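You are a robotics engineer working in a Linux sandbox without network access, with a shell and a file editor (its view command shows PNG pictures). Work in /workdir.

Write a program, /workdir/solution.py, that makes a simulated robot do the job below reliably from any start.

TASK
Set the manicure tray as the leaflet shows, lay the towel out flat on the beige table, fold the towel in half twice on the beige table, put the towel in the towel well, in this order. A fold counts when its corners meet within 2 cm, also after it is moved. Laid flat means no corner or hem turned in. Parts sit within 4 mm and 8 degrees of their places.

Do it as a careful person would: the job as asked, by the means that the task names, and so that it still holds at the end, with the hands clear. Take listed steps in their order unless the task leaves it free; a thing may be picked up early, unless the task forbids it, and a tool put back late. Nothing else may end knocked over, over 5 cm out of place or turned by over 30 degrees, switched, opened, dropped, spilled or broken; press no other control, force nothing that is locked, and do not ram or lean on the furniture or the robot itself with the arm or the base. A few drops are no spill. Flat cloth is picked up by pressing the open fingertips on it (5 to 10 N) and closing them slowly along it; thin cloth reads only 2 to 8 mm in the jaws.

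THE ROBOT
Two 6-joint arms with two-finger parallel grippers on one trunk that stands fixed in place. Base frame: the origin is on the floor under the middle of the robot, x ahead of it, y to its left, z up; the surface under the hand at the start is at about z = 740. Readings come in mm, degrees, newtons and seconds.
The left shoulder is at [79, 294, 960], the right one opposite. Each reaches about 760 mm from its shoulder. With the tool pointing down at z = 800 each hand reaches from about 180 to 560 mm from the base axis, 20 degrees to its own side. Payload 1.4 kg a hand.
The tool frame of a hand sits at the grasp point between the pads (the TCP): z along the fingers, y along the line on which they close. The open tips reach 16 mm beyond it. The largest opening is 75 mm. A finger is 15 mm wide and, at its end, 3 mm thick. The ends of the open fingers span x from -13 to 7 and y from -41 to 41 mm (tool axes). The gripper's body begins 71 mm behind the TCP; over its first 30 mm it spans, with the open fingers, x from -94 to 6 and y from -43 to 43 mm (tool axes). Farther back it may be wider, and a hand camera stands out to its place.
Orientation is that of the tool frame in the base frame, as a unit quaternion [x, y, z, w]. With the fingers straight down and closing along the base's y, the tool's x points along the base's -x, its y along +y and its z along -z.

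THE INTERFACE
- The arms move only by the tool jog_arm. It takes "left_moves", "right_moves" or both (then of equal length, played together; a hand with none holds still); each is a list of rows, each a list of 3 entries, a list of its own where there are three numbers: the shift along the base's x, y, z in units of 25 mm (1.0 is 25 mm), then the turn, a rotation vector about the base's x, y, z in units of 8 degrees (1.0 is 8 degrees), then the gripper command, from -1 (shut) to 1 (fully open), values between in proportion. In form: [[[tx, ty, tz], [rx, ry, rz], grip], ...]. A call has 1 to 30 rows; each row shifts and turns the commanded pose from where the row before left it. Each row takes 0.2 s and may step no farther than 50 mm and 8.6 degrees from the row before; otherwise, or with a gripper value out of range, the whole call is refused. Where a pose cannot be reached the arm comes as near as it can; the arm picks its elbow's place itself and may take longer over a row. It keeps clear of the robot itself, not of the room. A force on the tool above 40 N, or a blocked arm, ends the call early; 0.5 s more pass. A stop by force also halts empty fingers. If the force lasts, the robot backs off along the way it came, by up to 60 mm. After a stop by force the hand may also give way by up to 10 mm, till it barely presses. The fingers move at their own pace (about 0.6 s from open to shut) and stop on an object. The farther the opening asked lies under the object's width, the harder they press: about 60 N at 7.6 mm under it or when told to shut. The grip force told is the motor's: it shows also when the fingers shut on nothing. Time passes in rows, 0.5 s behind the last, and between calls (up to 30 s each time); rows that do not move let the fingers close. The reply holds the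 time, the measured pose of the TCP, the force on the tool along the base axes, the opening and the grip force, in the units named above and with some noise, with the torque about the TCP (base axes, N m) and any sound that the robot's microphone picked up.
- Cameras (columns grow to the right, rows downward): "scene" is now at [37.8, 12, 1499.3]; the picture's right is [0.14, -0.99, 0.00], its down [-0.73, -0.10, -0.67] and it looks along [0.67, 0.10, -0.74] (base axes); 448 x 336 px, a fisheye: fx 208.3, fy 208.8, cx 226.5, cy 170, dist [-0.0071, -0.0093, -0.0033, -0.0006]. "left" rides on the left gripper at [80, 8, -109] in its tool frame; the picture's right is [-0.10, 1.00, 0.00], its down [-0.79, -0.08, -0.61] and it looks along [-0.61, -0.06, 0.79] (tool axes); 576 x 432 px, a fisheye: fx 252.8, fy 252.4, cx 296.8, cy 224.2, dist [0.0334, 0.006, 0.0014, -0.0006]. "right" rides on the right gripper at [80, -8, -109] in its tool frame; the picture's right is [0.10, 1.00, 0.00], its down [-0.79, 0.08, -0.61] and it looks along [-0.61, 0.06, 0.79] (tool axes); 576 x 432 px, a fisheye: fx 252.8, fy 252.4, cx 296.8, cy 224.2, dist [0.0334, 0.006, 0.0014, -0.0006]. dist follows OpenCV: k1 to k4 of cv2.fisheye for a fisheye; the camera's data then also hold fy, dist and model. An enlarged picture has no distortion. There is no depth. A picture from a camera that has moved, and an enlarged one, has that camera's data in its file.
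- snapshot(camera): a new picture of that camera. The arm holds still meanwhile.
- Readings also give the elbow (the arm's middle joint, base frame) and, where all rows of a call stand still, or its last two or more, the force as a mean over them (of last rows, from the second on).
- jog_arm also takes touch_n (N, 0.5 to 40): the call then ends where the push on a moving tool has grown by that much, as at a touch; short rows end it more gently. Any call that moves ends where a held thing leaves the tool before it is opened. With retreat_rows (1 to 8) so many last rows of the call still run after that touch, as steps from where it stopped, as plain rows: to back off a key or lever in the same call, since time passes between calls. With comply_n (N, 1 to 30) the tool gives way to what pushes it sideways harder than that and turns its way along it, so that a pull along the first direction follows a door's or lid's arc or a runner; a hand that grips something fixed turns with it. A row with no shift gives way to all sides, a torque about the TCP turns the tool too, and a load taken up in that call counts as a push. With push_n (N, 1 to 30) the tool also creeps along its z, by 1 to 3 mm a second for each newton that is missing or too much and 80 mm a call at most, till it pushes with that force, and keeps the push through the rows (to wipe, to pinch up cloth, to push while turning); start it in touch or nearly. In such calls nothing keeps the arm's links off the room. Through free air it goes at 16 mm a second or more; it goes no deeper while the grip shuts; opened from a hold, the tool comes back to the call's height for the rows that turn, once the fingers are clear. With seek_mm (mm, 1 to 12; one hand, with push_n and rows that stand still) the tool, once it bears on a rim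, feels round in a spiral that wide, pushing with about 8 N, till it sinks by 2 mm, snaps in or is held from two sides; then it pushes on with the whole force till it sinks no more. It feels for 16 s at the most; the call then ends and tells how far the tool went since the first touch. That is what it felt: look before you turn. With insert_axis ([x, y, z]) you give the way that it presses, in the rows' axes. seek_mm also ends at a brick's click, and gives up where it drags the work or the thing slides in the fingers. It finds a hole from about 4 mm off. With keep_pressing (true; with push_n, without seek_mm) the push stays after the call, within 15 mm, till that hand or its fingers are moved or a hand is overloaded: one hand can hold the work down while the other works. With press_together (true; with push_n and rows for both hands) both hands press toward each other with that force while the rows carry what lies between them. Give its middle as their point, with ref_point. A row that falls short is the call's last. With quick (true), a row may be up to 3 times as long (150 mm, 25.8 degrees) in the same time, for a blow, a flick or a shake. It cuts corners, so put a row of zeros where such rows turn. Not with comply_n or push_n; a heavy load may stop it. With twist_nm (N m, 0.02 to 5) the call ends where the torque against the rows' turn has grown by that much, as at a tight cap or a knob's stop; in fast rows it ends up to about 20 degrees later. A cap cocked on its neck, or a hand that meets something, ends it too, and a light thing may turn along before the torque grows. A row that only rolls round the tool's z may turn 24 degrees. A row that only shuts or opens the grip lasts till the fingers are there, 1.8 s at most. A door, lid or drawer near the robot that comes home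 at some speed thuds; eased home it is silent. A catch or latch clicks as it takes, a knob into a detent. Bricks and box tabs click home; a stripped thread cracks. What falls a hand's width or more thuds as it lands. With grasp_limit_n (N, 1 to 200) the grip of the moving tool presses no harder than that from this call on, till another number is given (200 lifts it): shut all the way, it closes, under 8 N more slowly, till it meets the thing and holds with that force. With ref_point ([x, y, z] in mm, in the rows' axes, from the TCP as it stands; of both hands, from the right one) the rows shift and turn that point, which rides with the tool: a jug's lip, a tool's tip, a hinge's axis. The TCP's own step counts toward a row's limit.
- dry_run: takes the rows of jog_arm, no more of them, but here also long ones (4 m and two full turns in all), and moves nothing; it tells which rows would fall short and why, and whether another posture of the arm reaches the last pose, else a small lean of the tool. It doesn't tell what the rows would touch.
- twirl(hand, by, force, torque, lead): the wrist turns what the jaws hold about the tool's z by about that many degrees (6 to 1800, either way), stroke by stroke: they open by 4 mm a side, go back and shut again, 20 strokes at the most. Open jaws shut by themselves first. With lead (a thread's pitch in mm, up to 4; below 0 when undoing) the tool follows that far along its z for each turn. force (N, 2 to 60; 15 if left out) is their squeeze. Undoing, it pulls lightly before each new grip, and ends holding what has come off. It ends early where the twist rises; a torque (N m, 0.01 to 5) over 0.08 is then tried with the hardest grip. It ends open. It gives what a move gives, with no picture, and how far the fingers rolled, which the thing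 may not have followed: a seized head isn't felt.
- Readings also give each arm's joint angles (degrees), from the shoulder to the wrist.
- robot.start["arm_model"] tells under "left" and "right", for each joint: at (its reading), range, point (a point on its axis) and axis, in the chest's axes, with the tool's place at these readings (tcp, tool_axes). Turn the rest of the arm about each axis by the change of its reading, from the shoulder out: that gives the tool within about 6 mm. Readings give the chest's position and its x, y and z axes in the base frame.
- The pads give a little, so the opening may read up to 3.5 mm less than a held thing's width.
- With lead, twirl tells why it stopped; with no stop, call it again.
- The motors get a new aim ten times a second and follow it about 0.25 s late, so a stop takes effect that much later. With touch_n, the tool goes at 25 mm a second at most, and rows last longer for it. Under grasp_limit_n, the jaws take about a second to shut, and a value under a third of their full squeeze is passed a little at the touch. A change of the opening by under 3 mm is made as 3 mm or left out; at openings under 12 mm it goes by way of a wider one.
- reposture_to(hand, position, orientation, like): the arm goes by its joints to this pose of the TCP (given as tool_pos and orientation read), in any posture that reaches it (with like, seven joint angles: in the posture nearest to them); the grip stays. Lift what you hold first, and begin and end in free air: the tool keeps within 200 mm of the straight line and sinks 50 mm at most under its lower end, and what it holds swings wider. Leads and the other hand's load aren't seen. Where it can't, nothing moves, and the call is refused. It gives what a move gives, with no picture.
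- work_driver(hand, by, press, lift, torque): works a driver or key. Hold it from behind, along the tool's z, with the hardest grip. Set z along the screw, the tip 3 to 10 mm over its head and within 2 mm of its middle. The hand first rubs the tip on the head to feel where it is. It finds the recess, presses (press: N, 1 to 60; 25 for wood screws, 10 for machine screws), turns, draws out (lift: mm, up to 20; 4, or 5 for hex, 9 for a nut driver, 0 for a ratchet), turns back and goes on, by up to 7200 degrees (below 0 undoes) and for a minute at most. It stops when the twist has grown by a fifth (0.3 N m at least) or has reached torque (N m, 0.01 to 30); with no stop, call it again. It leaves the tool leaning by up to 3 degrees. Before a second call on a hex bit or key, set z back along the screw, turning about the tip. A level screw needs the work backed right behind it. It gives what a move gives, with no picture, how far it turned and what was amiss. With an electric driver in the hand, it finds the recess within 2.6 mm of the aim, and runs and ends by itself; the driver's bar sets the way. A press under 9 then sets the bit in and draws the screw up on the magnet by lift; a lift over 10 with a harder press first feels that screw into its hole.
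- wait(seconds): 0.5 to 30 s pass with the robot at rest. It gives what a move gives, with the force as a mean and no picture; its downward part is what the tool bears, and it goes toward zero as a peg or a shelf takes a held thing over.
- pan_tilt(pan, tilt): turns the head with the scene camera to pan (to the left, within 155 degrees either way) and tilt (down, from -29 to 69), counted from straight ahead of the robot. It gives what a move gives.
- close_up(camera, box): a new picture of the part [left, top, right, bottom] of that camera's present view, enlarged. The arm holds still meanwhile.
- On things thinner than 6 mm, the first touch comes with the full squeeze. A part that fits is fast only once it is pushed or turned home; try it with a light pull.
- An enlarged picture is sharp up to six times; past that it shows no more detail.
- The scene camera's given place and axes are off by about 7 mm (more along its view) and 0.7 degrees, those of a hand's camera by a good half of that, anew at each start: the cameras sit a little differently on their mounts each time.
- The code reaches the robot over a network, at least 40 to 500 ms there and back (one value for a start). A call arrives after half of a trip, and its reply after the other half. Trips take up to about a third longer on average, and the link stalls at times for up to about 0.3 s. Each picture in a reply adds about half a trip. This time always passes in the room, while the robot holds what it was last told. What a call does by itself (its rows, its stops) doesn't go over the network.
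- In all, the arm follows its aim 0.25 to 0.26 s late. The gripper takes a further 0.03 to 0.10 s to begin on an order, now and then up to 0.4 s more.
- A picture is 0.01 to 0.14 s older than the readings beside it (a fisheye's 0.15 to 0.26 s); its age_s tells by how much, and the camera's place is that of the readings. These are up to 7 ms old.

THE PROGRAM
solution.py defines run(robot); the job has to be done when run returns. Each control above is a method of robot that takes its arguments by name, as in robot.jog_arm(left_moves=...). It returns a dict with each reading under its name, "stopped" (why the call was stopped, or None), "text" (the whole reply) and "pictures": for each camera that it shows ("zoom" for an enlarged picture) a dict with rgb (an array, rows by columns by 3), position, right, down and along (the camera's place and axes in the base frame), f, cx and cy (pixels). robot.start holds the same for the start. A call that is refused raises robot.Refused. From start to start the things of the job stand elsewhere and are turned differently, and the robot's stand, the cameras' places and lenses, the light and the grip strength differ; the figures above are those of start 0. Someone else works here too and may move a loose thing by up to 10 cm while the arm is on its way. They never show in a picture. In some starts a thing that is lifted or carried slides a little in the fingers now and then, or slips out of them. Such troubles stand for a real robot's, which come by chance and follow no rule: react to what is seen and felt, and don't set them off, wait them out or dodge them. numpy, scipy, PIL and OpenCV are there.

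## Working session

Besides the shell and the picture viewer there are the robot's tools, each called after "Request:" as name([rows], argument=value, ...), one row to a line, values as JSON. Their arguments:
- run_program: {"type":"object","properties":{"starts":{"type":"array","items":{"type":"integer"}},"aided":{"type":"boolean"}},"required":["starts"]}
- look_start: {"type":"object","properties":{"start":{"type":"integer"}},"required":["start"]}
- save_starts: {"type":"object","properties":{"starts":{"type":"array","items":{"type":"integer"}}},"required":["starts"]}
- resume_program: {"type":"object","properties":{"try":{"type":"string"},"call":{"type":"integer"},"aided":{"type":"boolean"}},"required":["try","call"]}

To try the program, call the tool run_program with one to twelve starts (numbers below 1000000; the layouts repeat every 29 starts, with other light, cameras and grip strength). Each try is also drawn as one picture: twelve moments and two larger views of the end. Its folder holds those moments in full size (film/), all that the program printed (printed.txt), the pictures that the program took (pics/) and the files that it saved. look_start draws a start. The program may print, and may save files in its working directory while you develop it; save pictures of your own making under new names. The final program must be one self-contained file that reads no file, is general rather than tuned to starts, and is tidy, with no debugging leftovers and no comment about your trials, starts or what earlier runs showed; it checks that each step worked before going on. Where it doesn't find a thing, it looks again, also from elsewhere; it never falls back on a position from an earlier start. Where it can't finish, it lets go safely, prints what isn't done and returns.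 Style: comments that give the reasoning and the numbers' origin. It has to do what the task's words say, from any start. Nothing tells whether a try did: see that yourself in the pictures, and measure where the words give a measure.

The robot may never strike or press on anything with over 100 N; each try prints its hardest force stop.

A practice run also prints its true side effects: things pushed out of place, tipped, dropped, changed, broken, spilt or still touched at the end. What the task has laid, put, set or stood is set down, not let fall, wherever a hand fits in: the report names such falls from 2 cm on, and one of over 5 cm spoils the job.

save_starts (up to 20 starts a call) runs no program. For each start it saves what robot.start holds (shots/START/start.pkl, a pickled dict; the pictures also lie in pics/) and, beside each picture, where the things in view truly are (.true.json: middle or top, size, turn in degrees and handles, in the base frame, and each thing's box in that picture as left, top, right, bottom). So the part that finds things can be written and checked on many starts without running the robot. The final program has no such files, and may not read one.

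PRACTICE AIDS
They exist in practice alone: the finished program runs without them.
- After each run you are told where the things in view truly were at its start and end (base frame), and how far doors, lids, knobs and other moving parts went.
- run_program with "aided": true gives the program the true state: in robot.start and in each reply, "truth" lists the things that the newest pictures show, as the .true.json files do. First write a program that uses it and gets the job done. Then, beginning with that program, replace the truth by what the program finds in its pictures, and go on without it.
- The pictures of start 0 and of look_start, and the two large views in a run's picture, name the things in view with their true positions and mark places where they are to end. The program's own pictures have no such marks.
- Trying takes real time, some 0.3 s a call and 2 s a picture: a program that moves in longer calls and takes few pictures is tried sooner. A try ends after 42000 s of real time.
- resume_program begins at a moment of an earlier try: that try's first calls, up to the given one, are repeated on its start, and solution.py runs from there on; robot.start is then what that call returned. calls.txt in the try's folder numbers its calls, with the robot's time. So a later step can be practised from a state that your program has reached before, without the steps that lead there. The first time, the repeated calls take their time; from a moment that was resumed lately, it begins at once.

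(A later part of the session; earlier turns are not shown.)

```bash
cd /workdir && wc -l src/*.py && cat src/o_fold.py
```

```text
   131 src/a_geom.py
    33 src/b_cam.py
    61 src/c_edges.py
   127 src/d_tray.py
   287 src/e_arm.py
   214 src/f_room.py
   269 src/g_rig.py
   218 src/h_part.py
   197 src/i_find.py
   545 src/j_set.py
   342 src/m_cloth.py
   498 src/n_towel.py
   259 src/o_fold.py
    26 src/z_main.py
  3207 total


# Length and width of the towel folded once and twice, with the layers' thickness and the tubes at the creases.
FOLDED = {1: (175.0, 270.0), 2: (182.0, 142.0)}
# In the second fold the inner layer needs 22 mm less cloth: half a turn round a layer and the air beside it.
# So that this does not add up at one corner, the first fold lays its hem half of that toward the side that stays.
SHIFT = 11.0
EDGE_DEPTH = 44.0                               # the second fold pins both layers this far from their edge
PILE_DEPTH = 58.0                               # four layers need this much to buckle up between the fingers
PILE_SHIFT = 15.0                               # the pile is held this far from its middle line, toward its corners
# The way down into the well, back from its end and up, in lengths of what hangs from the hand. The pile is
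# laid on the rim and drawn in over it, which runs the slack out of the upper layers.
LANDING = (1.5, 1.45), (1.5, 1.04), (1.27, 0.8), (0.7, 0.22), (0, 0)
MOST_STEPS = 100                                # nine steps do it if all goes well


class Folding:
    """Folds the flat towel twice and puts it in the well.

    Each flap is let go a little above the layer under it: there the pinched loop springs
    open freely, while on the cloth it would stay as a wave or drag that layer along."""

    def __init__(self, setting):
        self.setting, self.rig, self.towel = setting, setting.rig, Towel(setting.rig)
        self.hands, self.arm = self.towel.hands, self.towel.left
        self.folds, self.redone, self.aim, self.heading, self.true, self.opened = 0, 0, SHIFT, 0.0, False, False
        self.tray = self.well = self.to_holes = self.side = self.site = None
        self.taps = 0                           # how often the pile has been squared up since it was laid down

    def follow_tray(self):
        """Looks whether the tray is still in its place, and lays the work out anew if it is not."""
        self.rig.rest_both()
        with contextlib.suppress(Trouble):
            self.setting.follow_tray()
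        if self.tray is None or np.abs(wrap(self.rig.tray - self.tray)).max() > 8:
            self.tray, self.towel.site = self.rig.tray, self.towel.choose_site()
            self.side, self.site = self.choose_site()
        R, p = tray_pose(self.rig.tray)
        self.well, self.to_holes = (p + R @ at(WELL_CENTRE, 0))[:2], R[:2, 1]

    def edge_hold(self, side, middle, ahead, length, width):
        """Where the second fold takes the left edge (side 1) or the right one: both layers, near its middle."""
        outward = side * left_of(ahead)
        return middle + (70 - length / 2) * ahead + (width / 2 - EDGE_DEPTH) * outward, -outward, EDGE_DEPTH + 14, 2, 10

    def choose_site(self):
        """The side at which the second fold starts, and a site with room for that even if the towel lands 12 mm off."""
        best = np.inf, 1, self.towel.site
        for cost, site in sites(self.rig, 210):
            for side in (1, -1):
                total = cost + 0.5 * max(290 - site.origin[0], 0)
                for off in (12, 0):
                    ways = total < best[0] and self.hands.pinches(self.arm, *self.edge_hold(side, site.at(100, 130 + side * off), site.ahead, 172, 266))
                    total += 0.12 * ways[0].cost if ways else 50 if off else np.inf
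                best = min(best, (total, side, site), key=lambda choice: choice[0])
        return best[1:]

    def count_folds(self, outline):
        """Only a towel that has been laid flat and folded counts; a heap may have the same outline."""
        sizes = outline.rectangle()[2]
        like = [times for times, size in FOLDED.items() if np.abs(sizes - size).max() < 24 and outline.area > 0.8 * sizes.prod()]
        return like[0] if like and self.folds else 0

    def near_corner(self, outline, side):
        """The folded towel's near left corner (side 1) or its near right one, and the ways ahead and outward there."""
        middle, ahead, (length, width) = outline.rectangle()
        return middle - length / 2 * ahead + width / 2 * side * left_of(ahead), ahead, side * left_of(ahead)

    def first_fold_error(self, outline):
        """By how many mm the upper hem is shifted too far, from the towel's width and from the strip that it bares.

        Flush layers look 260 mm wide, and 3.5 mm more if the upper one stands out on the left, away from the head."""
        stands_out = 1.2 * (outline.sides()[2][1] - 261.7 + 1.7 * self.side)
        return (stands_out + self.towel.set_back(outline, *self.near_corner(outline, self.side)) + 2) / 2 - SHIFT

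    def second_fold_gap(self, outline):
        """About how far apart the four corners lie, by the top layer's two edges and by the outline."""
        (corner, ahead, outward), sizes = self.near_corner(outline, -self.side), outline.rectangle()[2]
        edges = self.towel.set_back(outline, corner, ahead, outward), self.towel.set_back(outline, corner, -outward, -ahead) - 1
        # A true pile is 138 mm wide and fills 93 in 100 of its rectangle; at a gap of 20 mm, up to 147 mm and 90 in 100.
        return max(np.linalg.norm(np.maximum(edges, 0)) - 0.5, 200 * (1 - outline.area / sizes.prod()), sizes[1] - 127)

    def is_true(self, outline):
        """Whether the corners meet with a margin for the next move. Each fold that is made anew is judged more mildly."""
        if np.abs(outline.rectangle()[2] - FOLDED[self.folds]).max() > 14:
            return False
        if self.folds == 2:
            # In the well the edges show less clearly, and taking the towel out again may upset the parts.
            return self.second_fold_gap(outline) < (22 if self.hands.on_tray else min(18 + 0.4 * self.redone, 20))
        error = self.first_fold_error(outline)
        if abs(error) < 5.8 + 0.6 * self.redone:
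            return True
        # About half of such an error comes from the arms' postures, and would come again.
        self.aim = np.clip(self.aim - error / 2, SHIFT - 5, SHIFT + 5)
        return False

    def unfolding(self, outline):
        """The step that opens the towel by its flap or its top layer, and with what; None if the hands cannot get at that.

        A loose layer is 6 mm thick, and the outer finger keeps some mm clear of those that are to stay."""
        corner, ahead, outward = self.near_corner(outline, -self.side)
        holds = [[(mm, corner + (DEPTH + 5) * ahead - across * outward, ahead, DEPTH + 19, 2 * self.folds, 30)
                  for mm in (18, 32, 48) for across in [abs(end - mm) + 4 + 12 * (self.folds == 2)]] for end in (0, TOWEL_SHORT - 4)]
        if self.folds == 2:
            flap = corner + 80 * ahead - (EDGE_DEPTH + 10) * outward, -outward, EDGE_DEPTH + 24, 4, 10
            if not self.opened and not self.hands.on_tray and self.hands.pinches(self.arm, *flap):
                return self.open_flap, (flap,)
            holds = [hold[1:] for hold in holds[0] if self.hands.pinches(self.arm, *hold[1:])]
            return holds and (self.towel.draw_corner, (holds[0], 24.0))
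        hem = Hem(outline.end(left_of(ahead) - ahead), outline.end(-left_of(ahead) - ahead))
        hem.ends, hem.skim = holds[::self.side], 10.5
        return self.towel.plan_hem(hem) and (self.towel.lay_flat, (hem,))

    def in_well(self, outline):
        """Whether the outline passes the well's rim by under 12 mm. At the rim's height it is a fortieth nearer to the head."""
        points = outline.points - (outline.points - HEAD) / 40 - self.well
        return (np.abs(points @ np.c_[left_of(self.to_holes), self.to_holes]) < WELL_HALF + 12).all()

    def first_fold(self, hem):
        """Hangs the towel from its near hem, lays its lower half down, and brings the held hem back to the free one."""
        towel, site = self.towel, self.site
        towel.take_hem(hem)
        towel.carry_hem(hem, [(40, HANG + 45), (-10, HANG + 45)], 24, still=4, site=site)
        # The way goes a little too far at first, so that the free hem is drawn out flat.
        towel.carry_hem(hem, [(0, HANG + 10), (70, HANG - 10), (140, HANG - 55), (225, 122), (205, 132)], 14, 1, site=site)
        # The left upper arm may hide the free hem's left corner, so the hem is followed from the right one.
        outline = towel.see()
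        corner = outline.end(-site.ahead - site.left)
        side = outline.stretch(corner.index - 220, corner.index - 15)
        across = unit(side[:60].mean(0) - side[-60:].mean(0))
        if not corner.crisp or np.ptp(side @ left_of(across)) > 9 or across @ site.left < 0.95:
            towel.lay_down(hem, HANG)
            raise Trouble("the free hem has not come down flat")
        # Pinched corners land 6 mm to the left of where they are aimed.
        landed = Site(side.mean(0) + ((corner.xy - side.mean(0)) @ across - 6 - self.aim * self.side) * across, -left_of(across))
        self.folds = 1
        # A taut hem would make the corners jump as they are let go.
        hem.across[towel.left] -= TAUT
        towel.carry_hem(hem, [(166, 130), (104, 86), (DEPTH - 1, DROP)], 10, 1, site=landed)
        self.hands.settle()
        self.hands.let_go({arm: -landed.ahead for arm in hem.holds})

    def second_fold(self, outline):
        """Takes both layers at a side edge, near their corners, and lays them over on the other edge."""
        middle, ahead, (length, width) = outline.sides()
        # Where the tray or the wall leaves the outer finger no room, the hand tries nearer to the corners, or farther off.
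        holds = [self.edge_hold(self.side, middle + mm * ahead, ahead, length, width) for mm in (0, -15, -30, 20)]
        hold = next((hold for hold in holds if self.hands.pinches(self.arm, *hold)), holds[0][:4] + (20,))
        outward, reach = -hold[1], width / 2 - EDGE_DEPTH
        near = hold[0] - reach * outward
        self.hands.take(self.arm, *hold, check=self.towel.still_there)
        self.taps = 0
        # The inner layers stand out, and seen from the head, more so on the left; the outer one is aimed short of them.
        short = 11.5 - 3.5 * self.side
        # Up and down at about 45 degrees the flap hangs slack and pulls at nothing.
        way = [(0.8 * reach, 30), (0, reach + 14), (short - 6 - 0.55 * reach, 0.45 * reach + 30), (short - reach, 44)]
        self.hands.carry({self.arm: [at(near + s * outward, TABLE_Z + z) for s, z in way]}, 10, {self.arm: -outward}, 2)
        self.hands.settle()
        self.hands.set_down(self.arm, at(near + way[-1][0] * outward, TABLE_Z + 4 * LAYER), outward)

    def open_flap(self, hold):
        """Undoes the second fold: the hand lays the two upper layers back, and goes 10 mm on to draw them flat."""
        self.opened = True
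        self.hands.take(self.arm, *hold, check=self.towel.still_there, skim=14.5)
        way = [at(hold[0] + mm * hold[1], TABLE_Z + z) for mm, z in ((16, 45), (80, 108), (140, 72), (184, DROP))]
        self.hands.carry({self.arm: way}, 12, {self.arm: hold[1]}, 2)
        self.hands.let_go({self.arm: hold[1]})

    def square_up(self, outline):
        """Taps the two edges beside the four corners in turn, as one squares a deck of cards.

        What stands out slides back till the finger meets the other layers; then the whole pile gives way."""
        corner, along, outward = self.near_corner(outline, -self.side)
        if self.taps % 2:
            along, outward = -outward, -along
        self.taps += 1
        edge = outline.points[outline.nearest(corner + 30 * along + 20 * outward)]
        self.hands.tap(edge, -outward, TABLE_Z + TRAY_FLOOR * self.hands.on_tray, 17.0)

    def put_in_well(self, outline):
        """Carries the towel by its four hems, which keeps them in place, and lets its far end come down first and trail."""
        hands, floor = self.hands, TABLE_Z + TRAY_FLOOR
        middle, ahead, (length, _) = outline.rectangle()
        lever, hang, landings = length / 2 - PILE_DEPTH, length - PILE_DEPTH, []
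        hold = middle - lever * ahead - PILE_SHIFT * self.side * left_of(ahead), ahead, PILE_DEPTH + 15, 4.7, 10
        for lead in (left_of(self.to_holes), -left_of(self.to_holes)):
            # The pile is laid 5 mm off the middle, which leaves room for a finger beside its corners.
            goal = self.well + (lever - 5) * lead + (PILE_SHIFT - 5) * self.side * left_of(lead)
            way = [at(goal - back * hang * lead, floor + up * hang + 36) for back, up in LANDING]
            # The right arm has to pass over the parts, so it is only taken where it reaches much better.
            for arm, shoulder, cost in ((self.towel.left, LEFT_SHOULDER, 0), (self.towel.right, RIGHT_SHOULDER, 20)):
                end = max(way[1:], key=lambda point: np.linalg.norm(point[:2] - shoulder)), -lead
                landings.append((cost + min((pinch.cost for pinch in hands.pinches(arm, *hold, end)), default=np.inf), arm, way, end))
        landings.sort(key=lambda landing: landing[0])
        _, arm, _, end = landings[0]
        hands.take(arm, *hold, end, check=self.towel.still_there)
        self.taps, over = 0, hold[0] + 0.6 * hang * ahead
        hands.carry({arm: [at(hold[0] + 10 * ahead, TABLE_Z + 50), at(over, TABLE_Z + hang + 15), at(over, TABLE_Z + hang + 90)]}, 14, {arm: ahead}, 2)
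        for way, (_, inward) in [landing[2:] for landing in landings if landing[1] is arm]:
            with contextlib.suppress(NoWay):
                hands.carry({arm: way[:1]}, 14, {arm: inward}, 2)
                hands.carry({arm: way[1:]}, 12, {arm: inward}, 2, exact=True)
                self.heading = direction(inward)
                # Bearing on one finger, the soft wrist gives way by some 12 mm, which would push slack into the top layer.
                return hands.set_down(arm, at(way[-1], floor + 4.7 * LAYER), inward, 12.0, ("tray",))
        hands.carry({arm: [at(over, TABLE_Z + hang + 50), at(hold[0] - 20 * ahead, TABLE_Z + 36)]}, 12, {arm: ahead}, 2)
        hands.let_go({arm: -ahead})
        raise Trouble("the hand finds no way into the well")

    def choose(self, outline, done):
        """The next step, and with what; None once the towel is to stay in the well."""
        towel = self.towel
        on_tray = self.hands.on_tray = bool(self.rig.room.floor(outline.middle, 0.0) > TABLE_Z)
        outline.heading = self.heading * on_tray
        opening = self.folds > 0 and done[-1] in (towel.lay_flat, towel.draw_corner)
        folded, self.folds = self.folds > 0 and not opening, self.count_folds(outline)
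        # A towel that still looks folded after it was opened has a corner caught underneath.
        self.opened = self.folds > 0 and (opening or self.opened)
        if self.folds:
            stuck = self.opened or done[-4:] == [None] * 4 or (on_tray and not self.in_well(outline))
            if self.folds == 2 and not stuck and self.taps < (2 if self.second_fold_gap(outline) < 16 else 4):
                return self.square_up, (outline,)
            self.true = not self.opened and self.is_true(outline)
            back = (stuck or not self.true) and done[-6:] != [None] * 6 and self.unfolding(outline)
            # Folding anew takes up to 30 steps.
            if self.in_well(outline) and (not back or len(done) > MOST_STEPS - 30):
                return None
            self.redone += bool(back)
            if back:
                return back
            if not stuck:
                return self.second_fold if self.folds == 1 else self.put_in_well, (outline,)
        step, arguments = towel.next_step(outline, done, folded or self.opened or on_tray)
        if step == towel.lay_flat and towel.is_flat(outline) and towel.plan_hem(*arguments, self.site):
            return self.first_fold, arguments
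        return step, arguments

    def finish(self):
        """Looks, and takes the step that what it sees calls for, till the towel is in the well.

        Tells whether its corners are seen to meet there."""
        towel, done = self.towel, []
        while len(done) < MOST_STEPS and done[-14:] != [None] * 14:
            try:
                self.follow_tray()
                choice = self.choose(towel.look(), done)
                if not choice:
                    return self.true
                step, arguments = choice
                step(*arguments)
                done.append(step)
            except Trouble as trouble:
                print("Towel:", trouble)
                done.append(None)
                with contextlib.suppress(Trouble):
                    towel.put_down()
            if self.hands.held:
                raise Trouble("the towel cannot be laid down again")
        raise Trouble("the towel would not lie flat and fold")
```

```bash
cd /workdir && cat fin.sh b.sh vv.sh bf.sh && cat src/z_main.py && cat exp43.py 2>/dev/null || ls; ls /workdir
```

```text
#!/bin/bash
cd /workdir; cat src/[a-z]_*.py > solution.py; python -m pyflakes solution.py 2>/dev/null; python - <<'P'
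import symtable,builtins,re
s=open('/workdir/solution.py').read(); compile(s,'s','exec')
top=symtable.symtable(s,'s','exec'); names={x.get_name() for x in top.get_symbols() if x.is_assigned() or x.is_imported() or x.is_namespace()}|set(dir(builtins))
def walk(t):
    for x in t.get_symbols():
        if x.is_global() and x.is_referenced() and x.get_name() not in names: print('UNDEFINED',x.get_name(),'in',t.get_name())
    for c in t.get_children(): walk(c)
walk(top)
for n in set(re.findall(r'def (\w+)',s))|set(re.findall(r'^([A-Z_]+)\b',s,re.M)):
    if len(re.findall(r'\b%s\b'%n,s))<2 and not n.startswith('__') and n!='run': print('UNUSED',n)
print(len(s.split('\n')),'lines, longest',max(map(len,s.split('\n'))), 'truth' in s, 'open(' in s)
P
#!/bin/bash
cd /workdir; python - > /tmp/cals.py <<'E'
import glob,pickle,numpy as np
L=lambda x: x.tolist() if isinstance(x,np.ndarray) else [L(y) for y in x] if isinstance(x,(list,tuple)) else x
d={f.split('start')[1].split('/')[0]:L(pickle.load(open(f,'rb'))) for f in sorted(glob.glob('runs/*/cal.pkl'))}
print('CALS=%r'%list(d.values()))
E
cat /tmp/cals.py tools/devcloth.py $1 > /tmp/e.py; python tools/build.py /tmp/e.py $2
cd /workdir; b=${1:-$(ls runs | tail -1 | cut -c1-3)}; date; for d in runs/${b}_*; do echo "== ${d#*start} $(grep -E '^side' $d/log.txt): $(grep -E ' call [0-9]+ t [0-9]+ \[\[' $d/log.txt | awk '{printf "%.6s ", $1}')"; grep -E '^VAR|TROUBLE|EXC|STOP|^Towel|L 4 op' $d/log.txt | sed 's/^VAR //; s/, / /g' | cut -c1-170; done
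#!/bin/bash
# full job with logging
cd /workdir; (sed 's/^def run(/def main(/' src/z_main.py; cat ${1:-exp30.py}) > /tmp/full.py; ./b.sh /tmp/full.py $2


def run(robot):
    rig, undone = Rig(robot), ["setting the tray", "laying the towel flat, folding it and putting it in the well"]
    try:
        rig.calibrate()
        setting = Setting(rig)
        setting.set_all()
        if setting.held:
            raise Trouble("a part cannot be set down anywhere")
        setting.make_room()
        setting.stand_file_up()
        try:
            undone[1:] = [] if Folding(setting).finish() else ["bringing the towel's corners within 2 cm of each other"]
        except Trouble as trouble:
            print("Stopped:", trouble)
        # The work beside the tray may have shaken it, so the parts are looked at once more.
        upright = setting.stand_file_up()
        rig.rest_both()
        setting.check_set()
        undone[:1] = ["standing the %s in its hole" % name for name in ORDER if not setting.is_set(name) or (name == "file" and not upright)]
    except (Trouble, robot.Refused) as trouble:
        print("Stopped:", trouble)
    with contextlib.suppress(Trouble, robot.Refused):
        rig.rest_both()
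    print("Not done: %s." % "; ".join(undone) if undone else "Done.")
def offsets(robot,F,o,B):
    c=corners(robot,F.rig); _,ahead,outward=F.near_corner(o,-F.side); r=((c[[3-B,(B+2)%4,B^1],:2]-c[B,:2])@np.c_[outward,-ahead])
    return 'e %3.0f %3.0f side %s end %s gap %.0f %s'%(*(r[1:].mean(0)-r[0]/2),r[:,0].round().astype(int).tolist(),r[:,1].round().astype(int).tolist(),spatial.distance.pdist(c[:,:2]).max(),o.rectangle()[2].round().astype(int).tolist())
def follow(robot,F,force=0):
    T=F.towel; H=F.hands; choose=F.choose; st=dict(B=0,note='',force=force); tap=H.tap; true=F.is_true
    def choose2(o,done):
        last=getattr(T,'last',None); r=choose(o,done); c=corners(robot,F.rig)
        if F.folds==1: k=np.argsort(c[:,1]*F.side)[:2]; st['B']=k[c[k,2].argmin()]; print('VAR %-6.6s fold1 err %.1f %s'%(last,F.first_fold_error(o),F.true),np.sort(spatial.distance.pdist(c[:,:2]))[:2].round())
        if F.folds==2:
            w=''
            if H.on_tray:
                _,a,out=F.near_corner(o,-F.side); ax=np.c_[left_of(F.to_holes),F.to_holes]; ax=ax*np.sign([-a@ax[:,0],out@ax[:,1]]); q=(o.points-(o.points-HEAD)/40-F.well)@ax
                w='room %s %s skew %.0f'%((WELL_HALF-q.max(0)).round().astype(int),(WELL_HALF+q.min(0)).round().astype(int),math.degrees(math.asin(-a@ax[:,1])))
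            print('VAR %-6.6s'%last,offsets(robot,F,o,st['B']),'j %.0f'%F.second_fold_gap(o),w,st['note'])
        st['note']=''; return r
    def tap2(edge,way,floor,depth):
        st['note']='NOTAP'; saved={a:a.through for a in F.rig.arms.values()}
        for a,g in saved.items():
            def th(poses,a=a,g=g,**k):
                p0=a.pose()[0]; g(poses,**k)
                if k.get('step')==4.0:
                    p,R=a.pose(); st['note']='%s yaw %.0f tilt %.0f from %.0f to %.0f z %.0f'%(a.hand[0],wrap(direction(R[:,1])-direction(way),180),math.degrees(math.acos(min(1,-R[2,2]))),((p0+TIP*R[:,2])[:2]-edge)@way,((p+TIP*R[:,2])[:2]-edge)@way,p[2]-poses[0][0][2]); handpic(a,'tap')
            a.through=th
        try: tap(edge,way,floor,depth)
        finally:
            for a in saved: del a.through
    def true2(o):
        if F.folds==2 and st['force']: st['force']-=1; return False
        return true(o)
    F.choose=choose2; H.tap=tap2; F.is_true=true2
def towel_trial(robot,force,cap):
    robot=Counted(robot); rig=load_cal(robot); tell_stops(rig); S=fake_set(rig,robot)
    try:
        S.make_room(); F=Folding(S); T=F.towel; F.follow_tray(); spy(robot,T,False); watch(robot,T); follow(robot,F,force)
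        print('side',F.side); capped(T,cap)
        F.finish(); print('DONE')
    except (Trouble,SystemError) as e: print('TROUBLE',e)
    except Exception:
        import traceback; print('EXC',traceback.format_exc()[-700:])
def run(robot):
    k=int(robot.start['left_tool_pos'][0]*10)%4
    towel_trial(robot,int(k==3),16+5*(k==3))
b.sh
bf.sh
e.sh
e42.sh
ends.txt
exp1.py
exp10.py
exp11.py
exp12.py
exp13.py
exp14.py
exp15.py
exp16.py
exp17.py
exp18.py
exp19.py
exp2.py
exp20.py
exp21.py
exp22.py
exp23.py
exp24.py
exp25.py
exp26.py
exp27.py
exp28.py
exp3.py
exp30.py
exp31.py
exp32.py
exp33.py
exp34.py
exp35.py
exp36.py
exp36r.py
exp37.py
exp38.py
exp39.py
exp4.py
exp40.py
exp41.py
exp42.py
exp43.py
exp5.py
exp6.py
exp7.py
exp8.py
exp9.py
fin.sh
last.sh
lg.sh
lib21.py
lib35.py
lib36.py
lib39.py
lib40.py
lib42.py
pics
r.sh
runs
s.sh
shots
sm.sh
solution.py
src
st.sh
start0
tools
v
var.sh
vv.sh
```

```bash
cd /workdir && cat src/m_cloth.py
```

```text
CLOTH_Z = TABLE_Z + 4.0                         # the top of one layer
LAYER = 3.0                                     # one layer's thickness under a finger
# Let go from this height, a pinched loop springs open; on the table it would stay as a wave or roll under.
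DROP = 34.0


class Pinch:
    """Where the hand stands as it closes on cloth.

    On a heap (no layers given) both fingers close on xy. At a hem the inner finger
    pins the layers at xy while the outer one sweeps along the table and pushes them up.
    If that one skims so many mm over the table, the layers under it stay where they are."""

    def __init__(self, xy, floor, inward, yaw, pitch, opening, layers, skim):
        self.xy, self.floor, self.inward, self.opening, self.layers, self.skim = np.array(xy[:2]), floor, inward, opening, layers, skim
        self.yaw, self.pitch, self.R, self.edge = yaw, pitch, tool_R(yaw, pitch), np.clip(0.6 * pitch - 3, -9, 6)
        self.hold = np.array([self.edge, 0.0, 13.0])        # where the cloth leaves the fingers (tool axes)
        self.cost = self.askew = 0.0

    def pose(self, width):
        # A pile bunches under the tips as they squeeze it, so there the hand gives way by 5 mm.
        height = LAYER * max(self.layers, 1) + (self.layers > 4) * np.clip((38 - width) / 3, 0, 5)
        # The hand leans so that both fingers bear, till the cloth has buckled up between them.
        width = max(width, 5.0 + 2 * LAYER * self.layers)
        turn = rot(np.cross(self.inward, UP) * math.asin((LAYER * self.layers - self.skim) / max(width, 0.6 * self.opening)))
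        middle = at(self.xy, self.floor + height) - turn @ self.inward * width / 2 * (self.layers > 0)
        return middle - turn @ self.R @ [self.edge, 0, TIP], turn @ self.R

    def hover(self):
        p, R = self.pose(self.opening)
        return p + 45 * UP, R

    def turned(self, inward):
        """The tool's axes once the cloth is turned, lying level, to run along inward."""
        return rz(direction(inward) - direction(self.inward) + self.askew) @ self.R

    def closing(self, inward):
        return direction(self.turned(inward)[:, 1])


class Postures:
    """Ways for an arm to hold cloth at about one point, with their costs."""

    def __init__(self, points, axes, joints, gaps, cost=None, shapes=None):
        self.points, self.axes, self.joints, self.gaps, self.cost, self.shapes = points, axes, joints, gaps, cost, shapes


class Carriage:
    """The postures in which an arm can hold cloth along a way, and the best run through them."""

    PITCH, ROLL, SPIN = combinations([-20, -10, 0, 12, 25, 38, 50, 62, 75, 90], [-40, -25, -12, 0, 12, 25, 40], range(-108, 109, 18))
    # Where the hand has no room, the cloth may be held this far off the way.
    DODGES = np.array([[0, 0, 0], [0, 15, 8], [0, -15, 0], [0, 0, 25], [-30, 10, 0], [0, 15, 45], [-60, 15, 10], [0, 0, 75]], float)

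    LEANS = np.array([ry(a) @ rx(b) for a in (-30, -20, -10, 0, 10, 20, 30) for b in (-12, 0, 12)])

    def __init__(self, room, arm, pinch, points, inward, level):
        self.layers = [Postures(points[:1], arm.pose()[1][None], arm.joints()[None], room.gaps_to_things(arm, [arm.joints()], 10.0)[0])]
        hold, wanted = pinch.hold, pinch.R if inward is None else pinch.turned(inward)
        for k, point in enumerate(points[1:], 1):
            R = np.vstack([tool_R(arm.heading(point), self.PITCH, self.ROLL) @ rz(self.SPIN), wanted @ self.LEANS])
            # Jaws that end turned against the cloth, or that slant it, leave it twisted.
            late = (k / (len(points) - 1)) ** 4
            slant, turn = np.degrees(np.arccos(np.clip(R[:, 2] @ wanted[2], -1, 1))), wrap(direction(R[..., 1]) - direction(wanted[:, 1]))
            awkward = (0, late, 1)[level] * 0.025 * slant ** 2 + (inward is not None) * late * (0.02 * turn ** 2 + 0.5 * (level > 0) * np.abs(turn))
            found = []
            for dodge in self.DODGES:
                joints = arm.inverse(point + dodge - R @ hold, R)
                # Only postures that the arm can get to from the last point are worth testing.
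                some = (arm.margin(joints) > 3) & (spatial.distance.cdist(joints, self.layers[-1].joints, "chebyshev").min(1) < 45)
                if some.any():
                    gaps, (centres, radii) = room.gaps_to_things(arm, joints[some], 10.0)
                    cost = awkward[some] + strain(arm, joints[some]) + nearness(gaps) + (0.4 + 0.6 * late) * np.linalg.norm(dodge)
                    best = np.argsort(cost)[:400]
                    found.append((np.tile(point + dodge, (len(best), 1)), R[some][best], joints[some][best], gaps[best],
                                  cost[best], centres[:, best].swapaxes(0, 1)))
                    if cost.min() < 25 + 0.7 * np.linalg.norm(dodge):
                        break
            if not found:
                raise NoWay("the cloth cannot be carried so far")
            *columns, centres = map(np.concatenate, zip(*found))
            self.layers.append(Postures(*columns, (centres.swapaxes(0, 1), radii)))
        self.keys = self.shapes = None

    def choose(self, others=None, caution=0.0):
        """Picks tool axes that change little and keep clear of the other arm's shapes."""
        best, backs = np.zeros(1), []
        for k, (last, layer) in enumerate(zip(self.layers, self.layers[1:])):
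            turn = np.arccos(np.clip((layer.axes.reshape(-1, 9) @ last.axes.reshape(-1, 9).T - 1) / 2, -1, 1))
            # The camera, 150 mm from the cloth, must not swing farther than there is room at both ends.
            swing = np.clip(150 * turn - np.clip(layer.gaps[:, None], 8, None) - np.clip(last.gaps, 8, None), 0, None)
            total = (best + 0.008 * np.degrees(turn) ** 2 + 0.05 * swing ** 2
                     + 0.002 * spatial.distance.cdist(layer.joints, last.joints, "sqeuclidean"))
            best = total.min(1) + layer.cost + (nearness(gaps_between(layer.shapes, others[k]) - caution) if others else 0)
            backs.append(total.argmin(1))
        k, self.keys, self.shapes = best.argmin(), [], []
        for layer, back in zip(self.layers[:0:-1], backs[::-1]):
            self.keys.insert(0, (layer.points[k], layer.axes[k]))
            self.shapes.insert(0, (layer.shapes[0][:, k], layer.shapes[1]))
            k = back[k]
        self.keys.insert(0, (self.layers[0].points[0], self.layers[0].axes[0]))


class ClothHands:
    """Pinching, carrying and letting go of cloth with one hand or both."""

    def __init__(self, rig):
        self.rig, self.room = rig, rig.room
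        self.held = {}                          # the pinch of each arm that holds cloth
        self.ends = {}                          # the pose in which each arm's last way was to end
        self.on_tray = False                    # whether the cloth lies on the tray, so that the tips must go there

    def pinches(self, arm, xy, inward, opening, layers=0, give=40, end=None, beside=(), skim=0.0):
        """The ways to pinch at xy, closing within give degrees of inward, the best first.

        With end, (place, inward), the wrist must also have room to turn the cloth that way;
        beside are the shapes of the other arm where that is to come."""
        # At the steepest pitches the hand's rail or camera would meet the well's rim, and a pile would jam the fingers.
        found, pitches = [], (-20, -10, 0, 10, 20, 30, 38) + (-30, 44, 49) * (layers < 4.5 and not self.on_tray)
        for off, sense, pitch in zip(*combinations(range(-give, give + 1, 10), (-90, 90), pitches)):
            way, floors = rz(off) @ at(inward, 0), np.full(2, TABLE_Z)
            if self.on_tray:
                floors = self.room.floor(at(xy, 0) + np.outer([0, -1] if layers else [0.5, -0.5], way * opening), 10.0) - [0, skim]
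            pinch = Pinch(xy, floors.max(), way, direction(way) + sense, pitch, opening, layers, skim)
            pinch.askew, pinch.cost = off, 16 * (off / max(give, 1)) ** 2 + 0.012 * pitch ** 2 * (1.5 if pitch < 0 else 1) + 3 * (pinch.floor - TABLE_Z)
            if end:
                pinch.cost += min(0.1 * max(abs(wrap(pinch.closing(end[1]) - 90 - arm.heading(end[0]))) - 95, 0) ** 2, 120)
            found.append(pinch)
        costs = np.array([pinch.cost for pinch in found])
        for width, poses in ((opening, [p.hover() for p in found]), (opening, [p.pose(opening) for p in found]),
                             (10.0, [p.pose(10.0) for p in found])):
            joints = arm.inverse(*map(np.array, zip(*poses)))
            costs[arm.margin(joints) < 2] = np.inf
            some = costs < 300
            if some.any():
                gaps, shapes = self.room.gaps_to_things(arm, joints[some], width, ("tray",) * self.on_tray)
                for other in [self.room.other_arm(arm), *beside]:
                    gaps = np.minimum(gaps, gaps_between(shapes, other))
                costs[some] += (nearness(gaps) + strain(arm, joints[some])) / 3
        if end and layers and some.any():
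            # A hand that has to slant to reach the end lets its corner fall some mm off, and a pile askew.
            R, holds = (np.array(column)[some] for column in zip(*[(pinch.turned(end[1]), pinch.hold) for pinch in found]))
            p = np.append(end[0], TABLE_Z + DROP)[:3] - np.einsum("kij,kj->ki", R, holds)
            joints = arm.inverse(p, R)
            costs[some] += np.minimum(nearness(self.room.gaps_to_things(arm, joints, 10.0)[0]) + strain(arm, joints), 20)
            costs[some] += 0.1 * layers * np.linalg.norm(arm.forward(joints)[0] - p, axis=1)
        for pinch, cost in zip(found, costs):
            pinch.cost = cost
        return [found[k] for k in np.argsort(costs) if costs[k] < 300]

    def take(self, arm, xy, inward, opening, layers=0, give=40, end=None, beside=(), check=None, skim=0.0):
        """Pinches the cloth; jaws that stay empty try again, wider and deeper.

        A heap looks longer than it is by its height's shadow, so there they try nearer to the head."""
        # One layer mostly reads 4 to 6 mm, two read 7 to 9, and four 9 or more. Each 7 mm of skim leave one lying.
        least, most = (8.5 * (layers > 4), np.inf) if not skim else (6.8, 9.8) if layers - skim // 7 == 2 else (0.0, 6.8)
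        for more in (0.0, 7.0, 14.0):
            deeper = xy + more * (inward if layers else -3 * unit(xy))
            ways = self.pinches(arm, deeper, inward, min(opening + more, 75.0), layers, give, end, beside, skim)
            for pinch in ways[:2] + ways[3::4][:4]:
                try:
                    down = [arm.inverse(*pinch.pose(mm)) for mm in (pinch.opening, 10.0)]
                    self.room.travel(arm, arm.inverse(*pinch.hover()), pinch.opening, then=down)
                    break
                except NoWay:
                    continue
            else:
                raise Trouble("the %s hand cannot get at the cloth" % arm.hand)
            if check and not more:
                check()
            self.held[arm] = pinch
            width = self.pinch(arm, pinch)
            if EMPTY + 0.5 < width < 12 + 2 * layers + 12 * self.on_tray and (least < width < most or more > 7 * bool(skim)):
                return pinch
            skim += bool(skim) * (2.5 if width >= most else -2.5)
            self.let_go({arm: np.zeros(2)}, width + 30)
            if width > 12:
                # From a thick bunch the towel would stand out sideways and sweep over the tray.
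                raise Trouble("the %s hand took a whole bunch" % arm.hand)
        raise Trouble("the %s hand got no cloth" % arm.hand)

    def pinch(self, arm, pinch):
        """Presses the open tips on the cloth and closes them slowly; returns what the jaws read."""
        p, R = pinch.pose(pinch.opening)
        # The hand comes to rest in free air; loose layers stand twice as high as pressed ones.
        above = p + max(12, 8 + LAYER * pinch.layers) * UP
        arm.through([(above, R)], step=12.0)
        arm.settle(above, R, mm=1.5, tries=2)
        way = arm.commands(arm.solve(line([arm.pose(), (p, R)], 4.0)))
        push = arm.pressing([0, 0, -max(6.0, 3.5 + pinch.layers)])
        widths = list(np.arange(pinch.opening - 4, 4, -4.0)) + [0.0] * 3
        closing = arm.commands(arm.solve([pinch.pose(mm) for mm in widths]), arm.inverse(p, R))
        try:
            drive({arm: (way + [way[-1] + push * k for k in (0.5, 1, 1)] + [q + push for q in closing],
                         [grip_for(mm) for mm in [pinch.opening] * (3 + len(way)) + widths])}, grasp_limit_n=200)
        except Trouble:
            if arm.opening > 0.65 * pinch.opening:
                raise
            # Cloth that bunches under the tips has stopped the hand, so the jaws go on closing a little higher up.
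            widths = [mm for mm in widths if mm < arm.opening + EMPTY]
            closing = arm.commands(arm.solve([(p + 3 * UP, R) for p, R in map(pinch.pose, widths)]))
            drive({arm: (closing, [grip_for(mm) for mm in widths])})
        return arm.opening

    def holding(self, arm):
        p, R = arm.pose()
        return p + R @ self.held[arm].hold

    def plan_carry(self, ways, spacing, step, inward, level):
        """True joint angles for each row, {arm: joints}, that take the cloth along its ways."""
        points = {arm: np.vstack([self.holding(arm), way]) for arm, way in ways.items()}
        length = np.max([np.linalg.norm(np.diff(p, axis=0), axis=1) for p in points.values()], 0)
        marks = np.concatenate([[0.0]] + [k + np.linspace(0, 1, int(mm / spacing) + 2)[1:] for k, mm in enumerate(length)])
        runs = {arm: Carriage(self.room, arm, self.held[arm], np.array([np.interp(marks, np.arange(len(p)), c) for c in p.T]).T,
                              inward and inward[arm], level) for arm, p in points.items()}
        first, second = list(runs.values())[0], list(runs.values())[-1]
        if first is second:
            first.choose([self.room.other_arm(*ways)] * len(marks), self.room.caution)
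        else:
            # Each arm in turn makes the best of where the other has chosen to be.
            second.choose()
            for one, other in ((first, second), (second, first)) * 2:
                one.choose(other.shapes, self.room.caution)
        keys = {arm: run.keys for arm, run in runs.items()}
        rows = np.max([[max(mm / step, deg / 6.0, 0.5) for mm, deg in map(pose_gap, way[:-1], way[1:])] for way in keys.values()], 0)
        ends = np.r_[0, np.cumsum(rows)]
        # Speed rises over the first three rows and falls over the last three, so that the cloth swings little.
        count = int(ends[-1]) + 4
        speed = np.minimum(1, np.minimum(np.arange(count) + 1, count - np.arange(count)) / 4)
        times = np.interp(np.cumsum(speed) / speed.sum() * ends[-1], ends, np.arange(len(ends)))
        poses = {arm: [between(way[k], way[k + 1], t - k) for t in times for k in [min(int(t), len(way) - 2)]] for arm, way in keys.items()}
        return {arm: arm.solve([(p - R @ self.held[arm].hold, R) for p, R in way]) for arm, way in poses.items()}

    def cleared(self, arm, joints):
        """The way, bent round what it would graze between its planned points; None if 40 mm do not suffice."""
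        need = min(self.room.gaps_to_things(arm, [arm.joints()], 10.0)[0][0], 6.0) - 5

        def lacks(way):
            return np.maximum(need - self.room.gaps_to_things(arm, way, 10.0)[0], 0) + 100 * (arm.margin(way) < -2)

        joints = np.array(joints)
        for _ in range(5):
            if not lacks(joints).any():
                return list(joints)
            (p, R), bump = arm.forward(joints), np.exp(-((np.arange(len(joints)) - lacks(joints).argmax()) / 3.0) ** 2)
            joints = min((arm.inverse(p + np.outer(bump, d), R) for d in 10 * np.vstack([np.eye(3), -np.eye(3)])), key=lambda way: lacks(way).sum())
        return None

    def carry(self, ways, step=20.0, inward=None, level=0, still=2, exact=False):
        """Takes the held cloth through points, {arm: points}, the hands in step with each other.

        With inward, {arm: direction}, the hands turn the cloth so; with level 1 it ends level, with 2 it stays so.
        With exact, nothing moves unless they can end within 18 mm and 15 degrees of what is asked."""
        for caution, spacing in ((0.0, 65.0), (10.0, 40.0), (24.0, 28.0)):
            with self.room.careful(caution):
                joints = self.plan_carry(ways, spacing, step, inward, level)
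            joints = {arm: self.cleared(arm, way) for arm, way in joints.items()}
            if all(joints.values()) and allowed(joints):
                break
        else:
            raise NoWay("no clear way to carry the cloth")
        for arm, way in joints.items() if exact else ():
            (p, R), pinch = arm.forward(way[-1]), self.held[arm]
            if np.linalg.norm(p + R @ pinch.hold - ways[arm][-1]) > 18 or abs(wrap(direction(R[:, 1]) - pinch.closing(inward[arm]))) > 15:
                raise NoWay("the hand cannot bring the cloth there")
        commands = {arm: arm.commands(way) for arm, way in joints.items()}
        self.ends = {arm: arm.forward(way[-1]) for arm, way in joints.items()}
        drive({arm: (way + way[-1:] * still, [arm.grip] * (len(way) + still)) for arm, way in commands.items()})
        if min(arm.opening for arm in ways) < EMPTY:
            raise Trouble("the cloth slipped out")

    def settle(self):
        """Makes up for what the hands have fallen short of the end of their last way."""
        for arm, pose in self.ends.items():
            arm.settle(*pose, mm=1.5, tries=2)

    def set_down(self, arm, point, inward, pull=0.0, skip=()):
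        """Undoes the pinch on a pile: the inner finger pins it on this point, so that no layer slides as the hems fall.

        Meanwhile the hand moves outward by pull. Where it has no room for all that, it lets go from where it is."""
        pinch, R = self.held[arm], arm.pose()[1]
        way, widths = R[:, 1] * np.sign(R[:2, 1] @ inward), list(np.arange(arm.opening, 64, 5.0)) + [64.0] * 2
        # The hand leans as it opens, so that the outer finger keeps clear of what lies beneath.
        for first, last in ((0.0, 0.12), (0.1, 0.25), (0.25, 0.4)):
            turns = [(t, rot(np.cross(at(inward, 0), UP) * (-first - (last - first) * t - math.asin(way[2])))) for t in np.linspace(0, 1, len(widths))]
            poses = [(point - pull * t * at(inward, 0) - turn @ (way * mm / 2 + R @ [pinch.edge, 0, TIP]), turn @ R) for mm, (t, turn) in zip(widths, turns)]
            down, up = line([arm.pose(), poses[0]], 5.0) + poses[:1], [(poses[-1][0] + mm * UP, poses[-1][1]) for mm in (5, 15, 30, 45, 60)]
            joints = arm.inverse(*map(np.array, zip(*(down + poses + up))))
            gaps = [self.room.gaps(arm, some, mm, skip).min() for some, mm in ((joints[:len(down)], 10.0), (joints[-6:], widths[-1]))]
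            if arm.margin(joints).min() >= 0 and min(gaps) >= 2:
                break
        else:
            return self.let_go({arm: -inward})
        shares = [0] * (len(down) - 1) + [0.5] + [1] * len(poses) + [0] * len(up)
        drive({arm: (arm.commands(joints) + np.outer(shares, arm.pressing([0, 0, -3.0])),
                     [arm.grip] * (len(down) + 1) + [grip_for(mm) for mm in widths[1:] + widths[-1:] * len(up)])})
        del self.held[arm]

    def tap(self, edge, way, floor, depth):
        """Shut fingertips come down beside the cloth's edge, just clear of the floor, and go on past it by depth."""
        for run_up in (14, 10, 6, 2):
            taps = [(pinch, arm) for arm in self.rig.arms.values() for pinch in self.pinches(arm, edge - run_up * way, way, 0.0, 0, 50)]
            for pinch, arm in sorted(taps, key=lambda tap: tap[0].cost)[:60]:
                pinch.floor = floor
                (p, R), (above, _) = pinch.pose(0.0), pinch.hover()
                end = p + at((run_up + depth) * way, 0)
                points = np.array([p, end])[:, None] + HAND_SHAPE[:, :3] @ R.T
                if (points[..., 2] - HAND_SHAPE[:, 3] < self.room.floor(points, 3.0)).any():
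                    continue
                with contextlib.suppress(NoWay):
                    self.room.travel(arm, arm.inverse(above, R), 0.0, then=arm.solve([(p, R), (end, R)]))
                    arm.settle(above, R, mm=1.5, tries=2)
                    arm.through([(p, R)], step=8.0)
                    arm.through([(end, R)], step=4.0)
                    # It backs off first, so that it lifts no edge.
                    back = end - at(12 * way, 0)
                    return arm.through([(back, R), (at(back, above[2]), R)], step=8.0)

    def let_go(self, ways, opening=50.0, wipe=0.0):
        """Opens with the inner finger at rest, then wipes the hem outward and rises; {arm: outward}."""
        plans = {}
        for arm, outward in ways.items():
            p, R = arm.pose()
            out = at(outward, 0)
            spread = (opening - arm.opening) / 2 * abs(R[:, 1] @ out)
            offsets = [out * spread * t for t in (0.2, 0.5, 0.8, 1, 1)] + [out * (spread + wipe * t) + 8 * UP for t in (0, 0.33, 0.66, 1)]
            offsets += [offsets[-1] + mm * UP for mm in (10, 25, 45)]
            joints = [arm.joints()]
            least = min(self.room.gaps(arm, joints, opening)[0] - 1, 12.0)
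            for d in offsets:
                # Where a thing or a joint's limit is in the way, the hand only rises.
                here = arm.forward(joints[-1])[0]
                for q in (arm.inverse(p + d, R), arm.inverse(at(here, p[2] + d[2]), R), joints[-1]):
                    if arm.margin(q) > 0 and self.room.gaps(arm, [q], opening)[0] > least:
                        break
                joints.append(q)
            widths = arm.opening + (opening - arm.opening) * np.minimum(1, np.arange(1, len(joints)) / 3.5)
            plans[arm] = arm.commands(joints[1:]), [grip_for(mm) for mm in widths]
            self.held.pop(arm, None)
        drive(plans)
```

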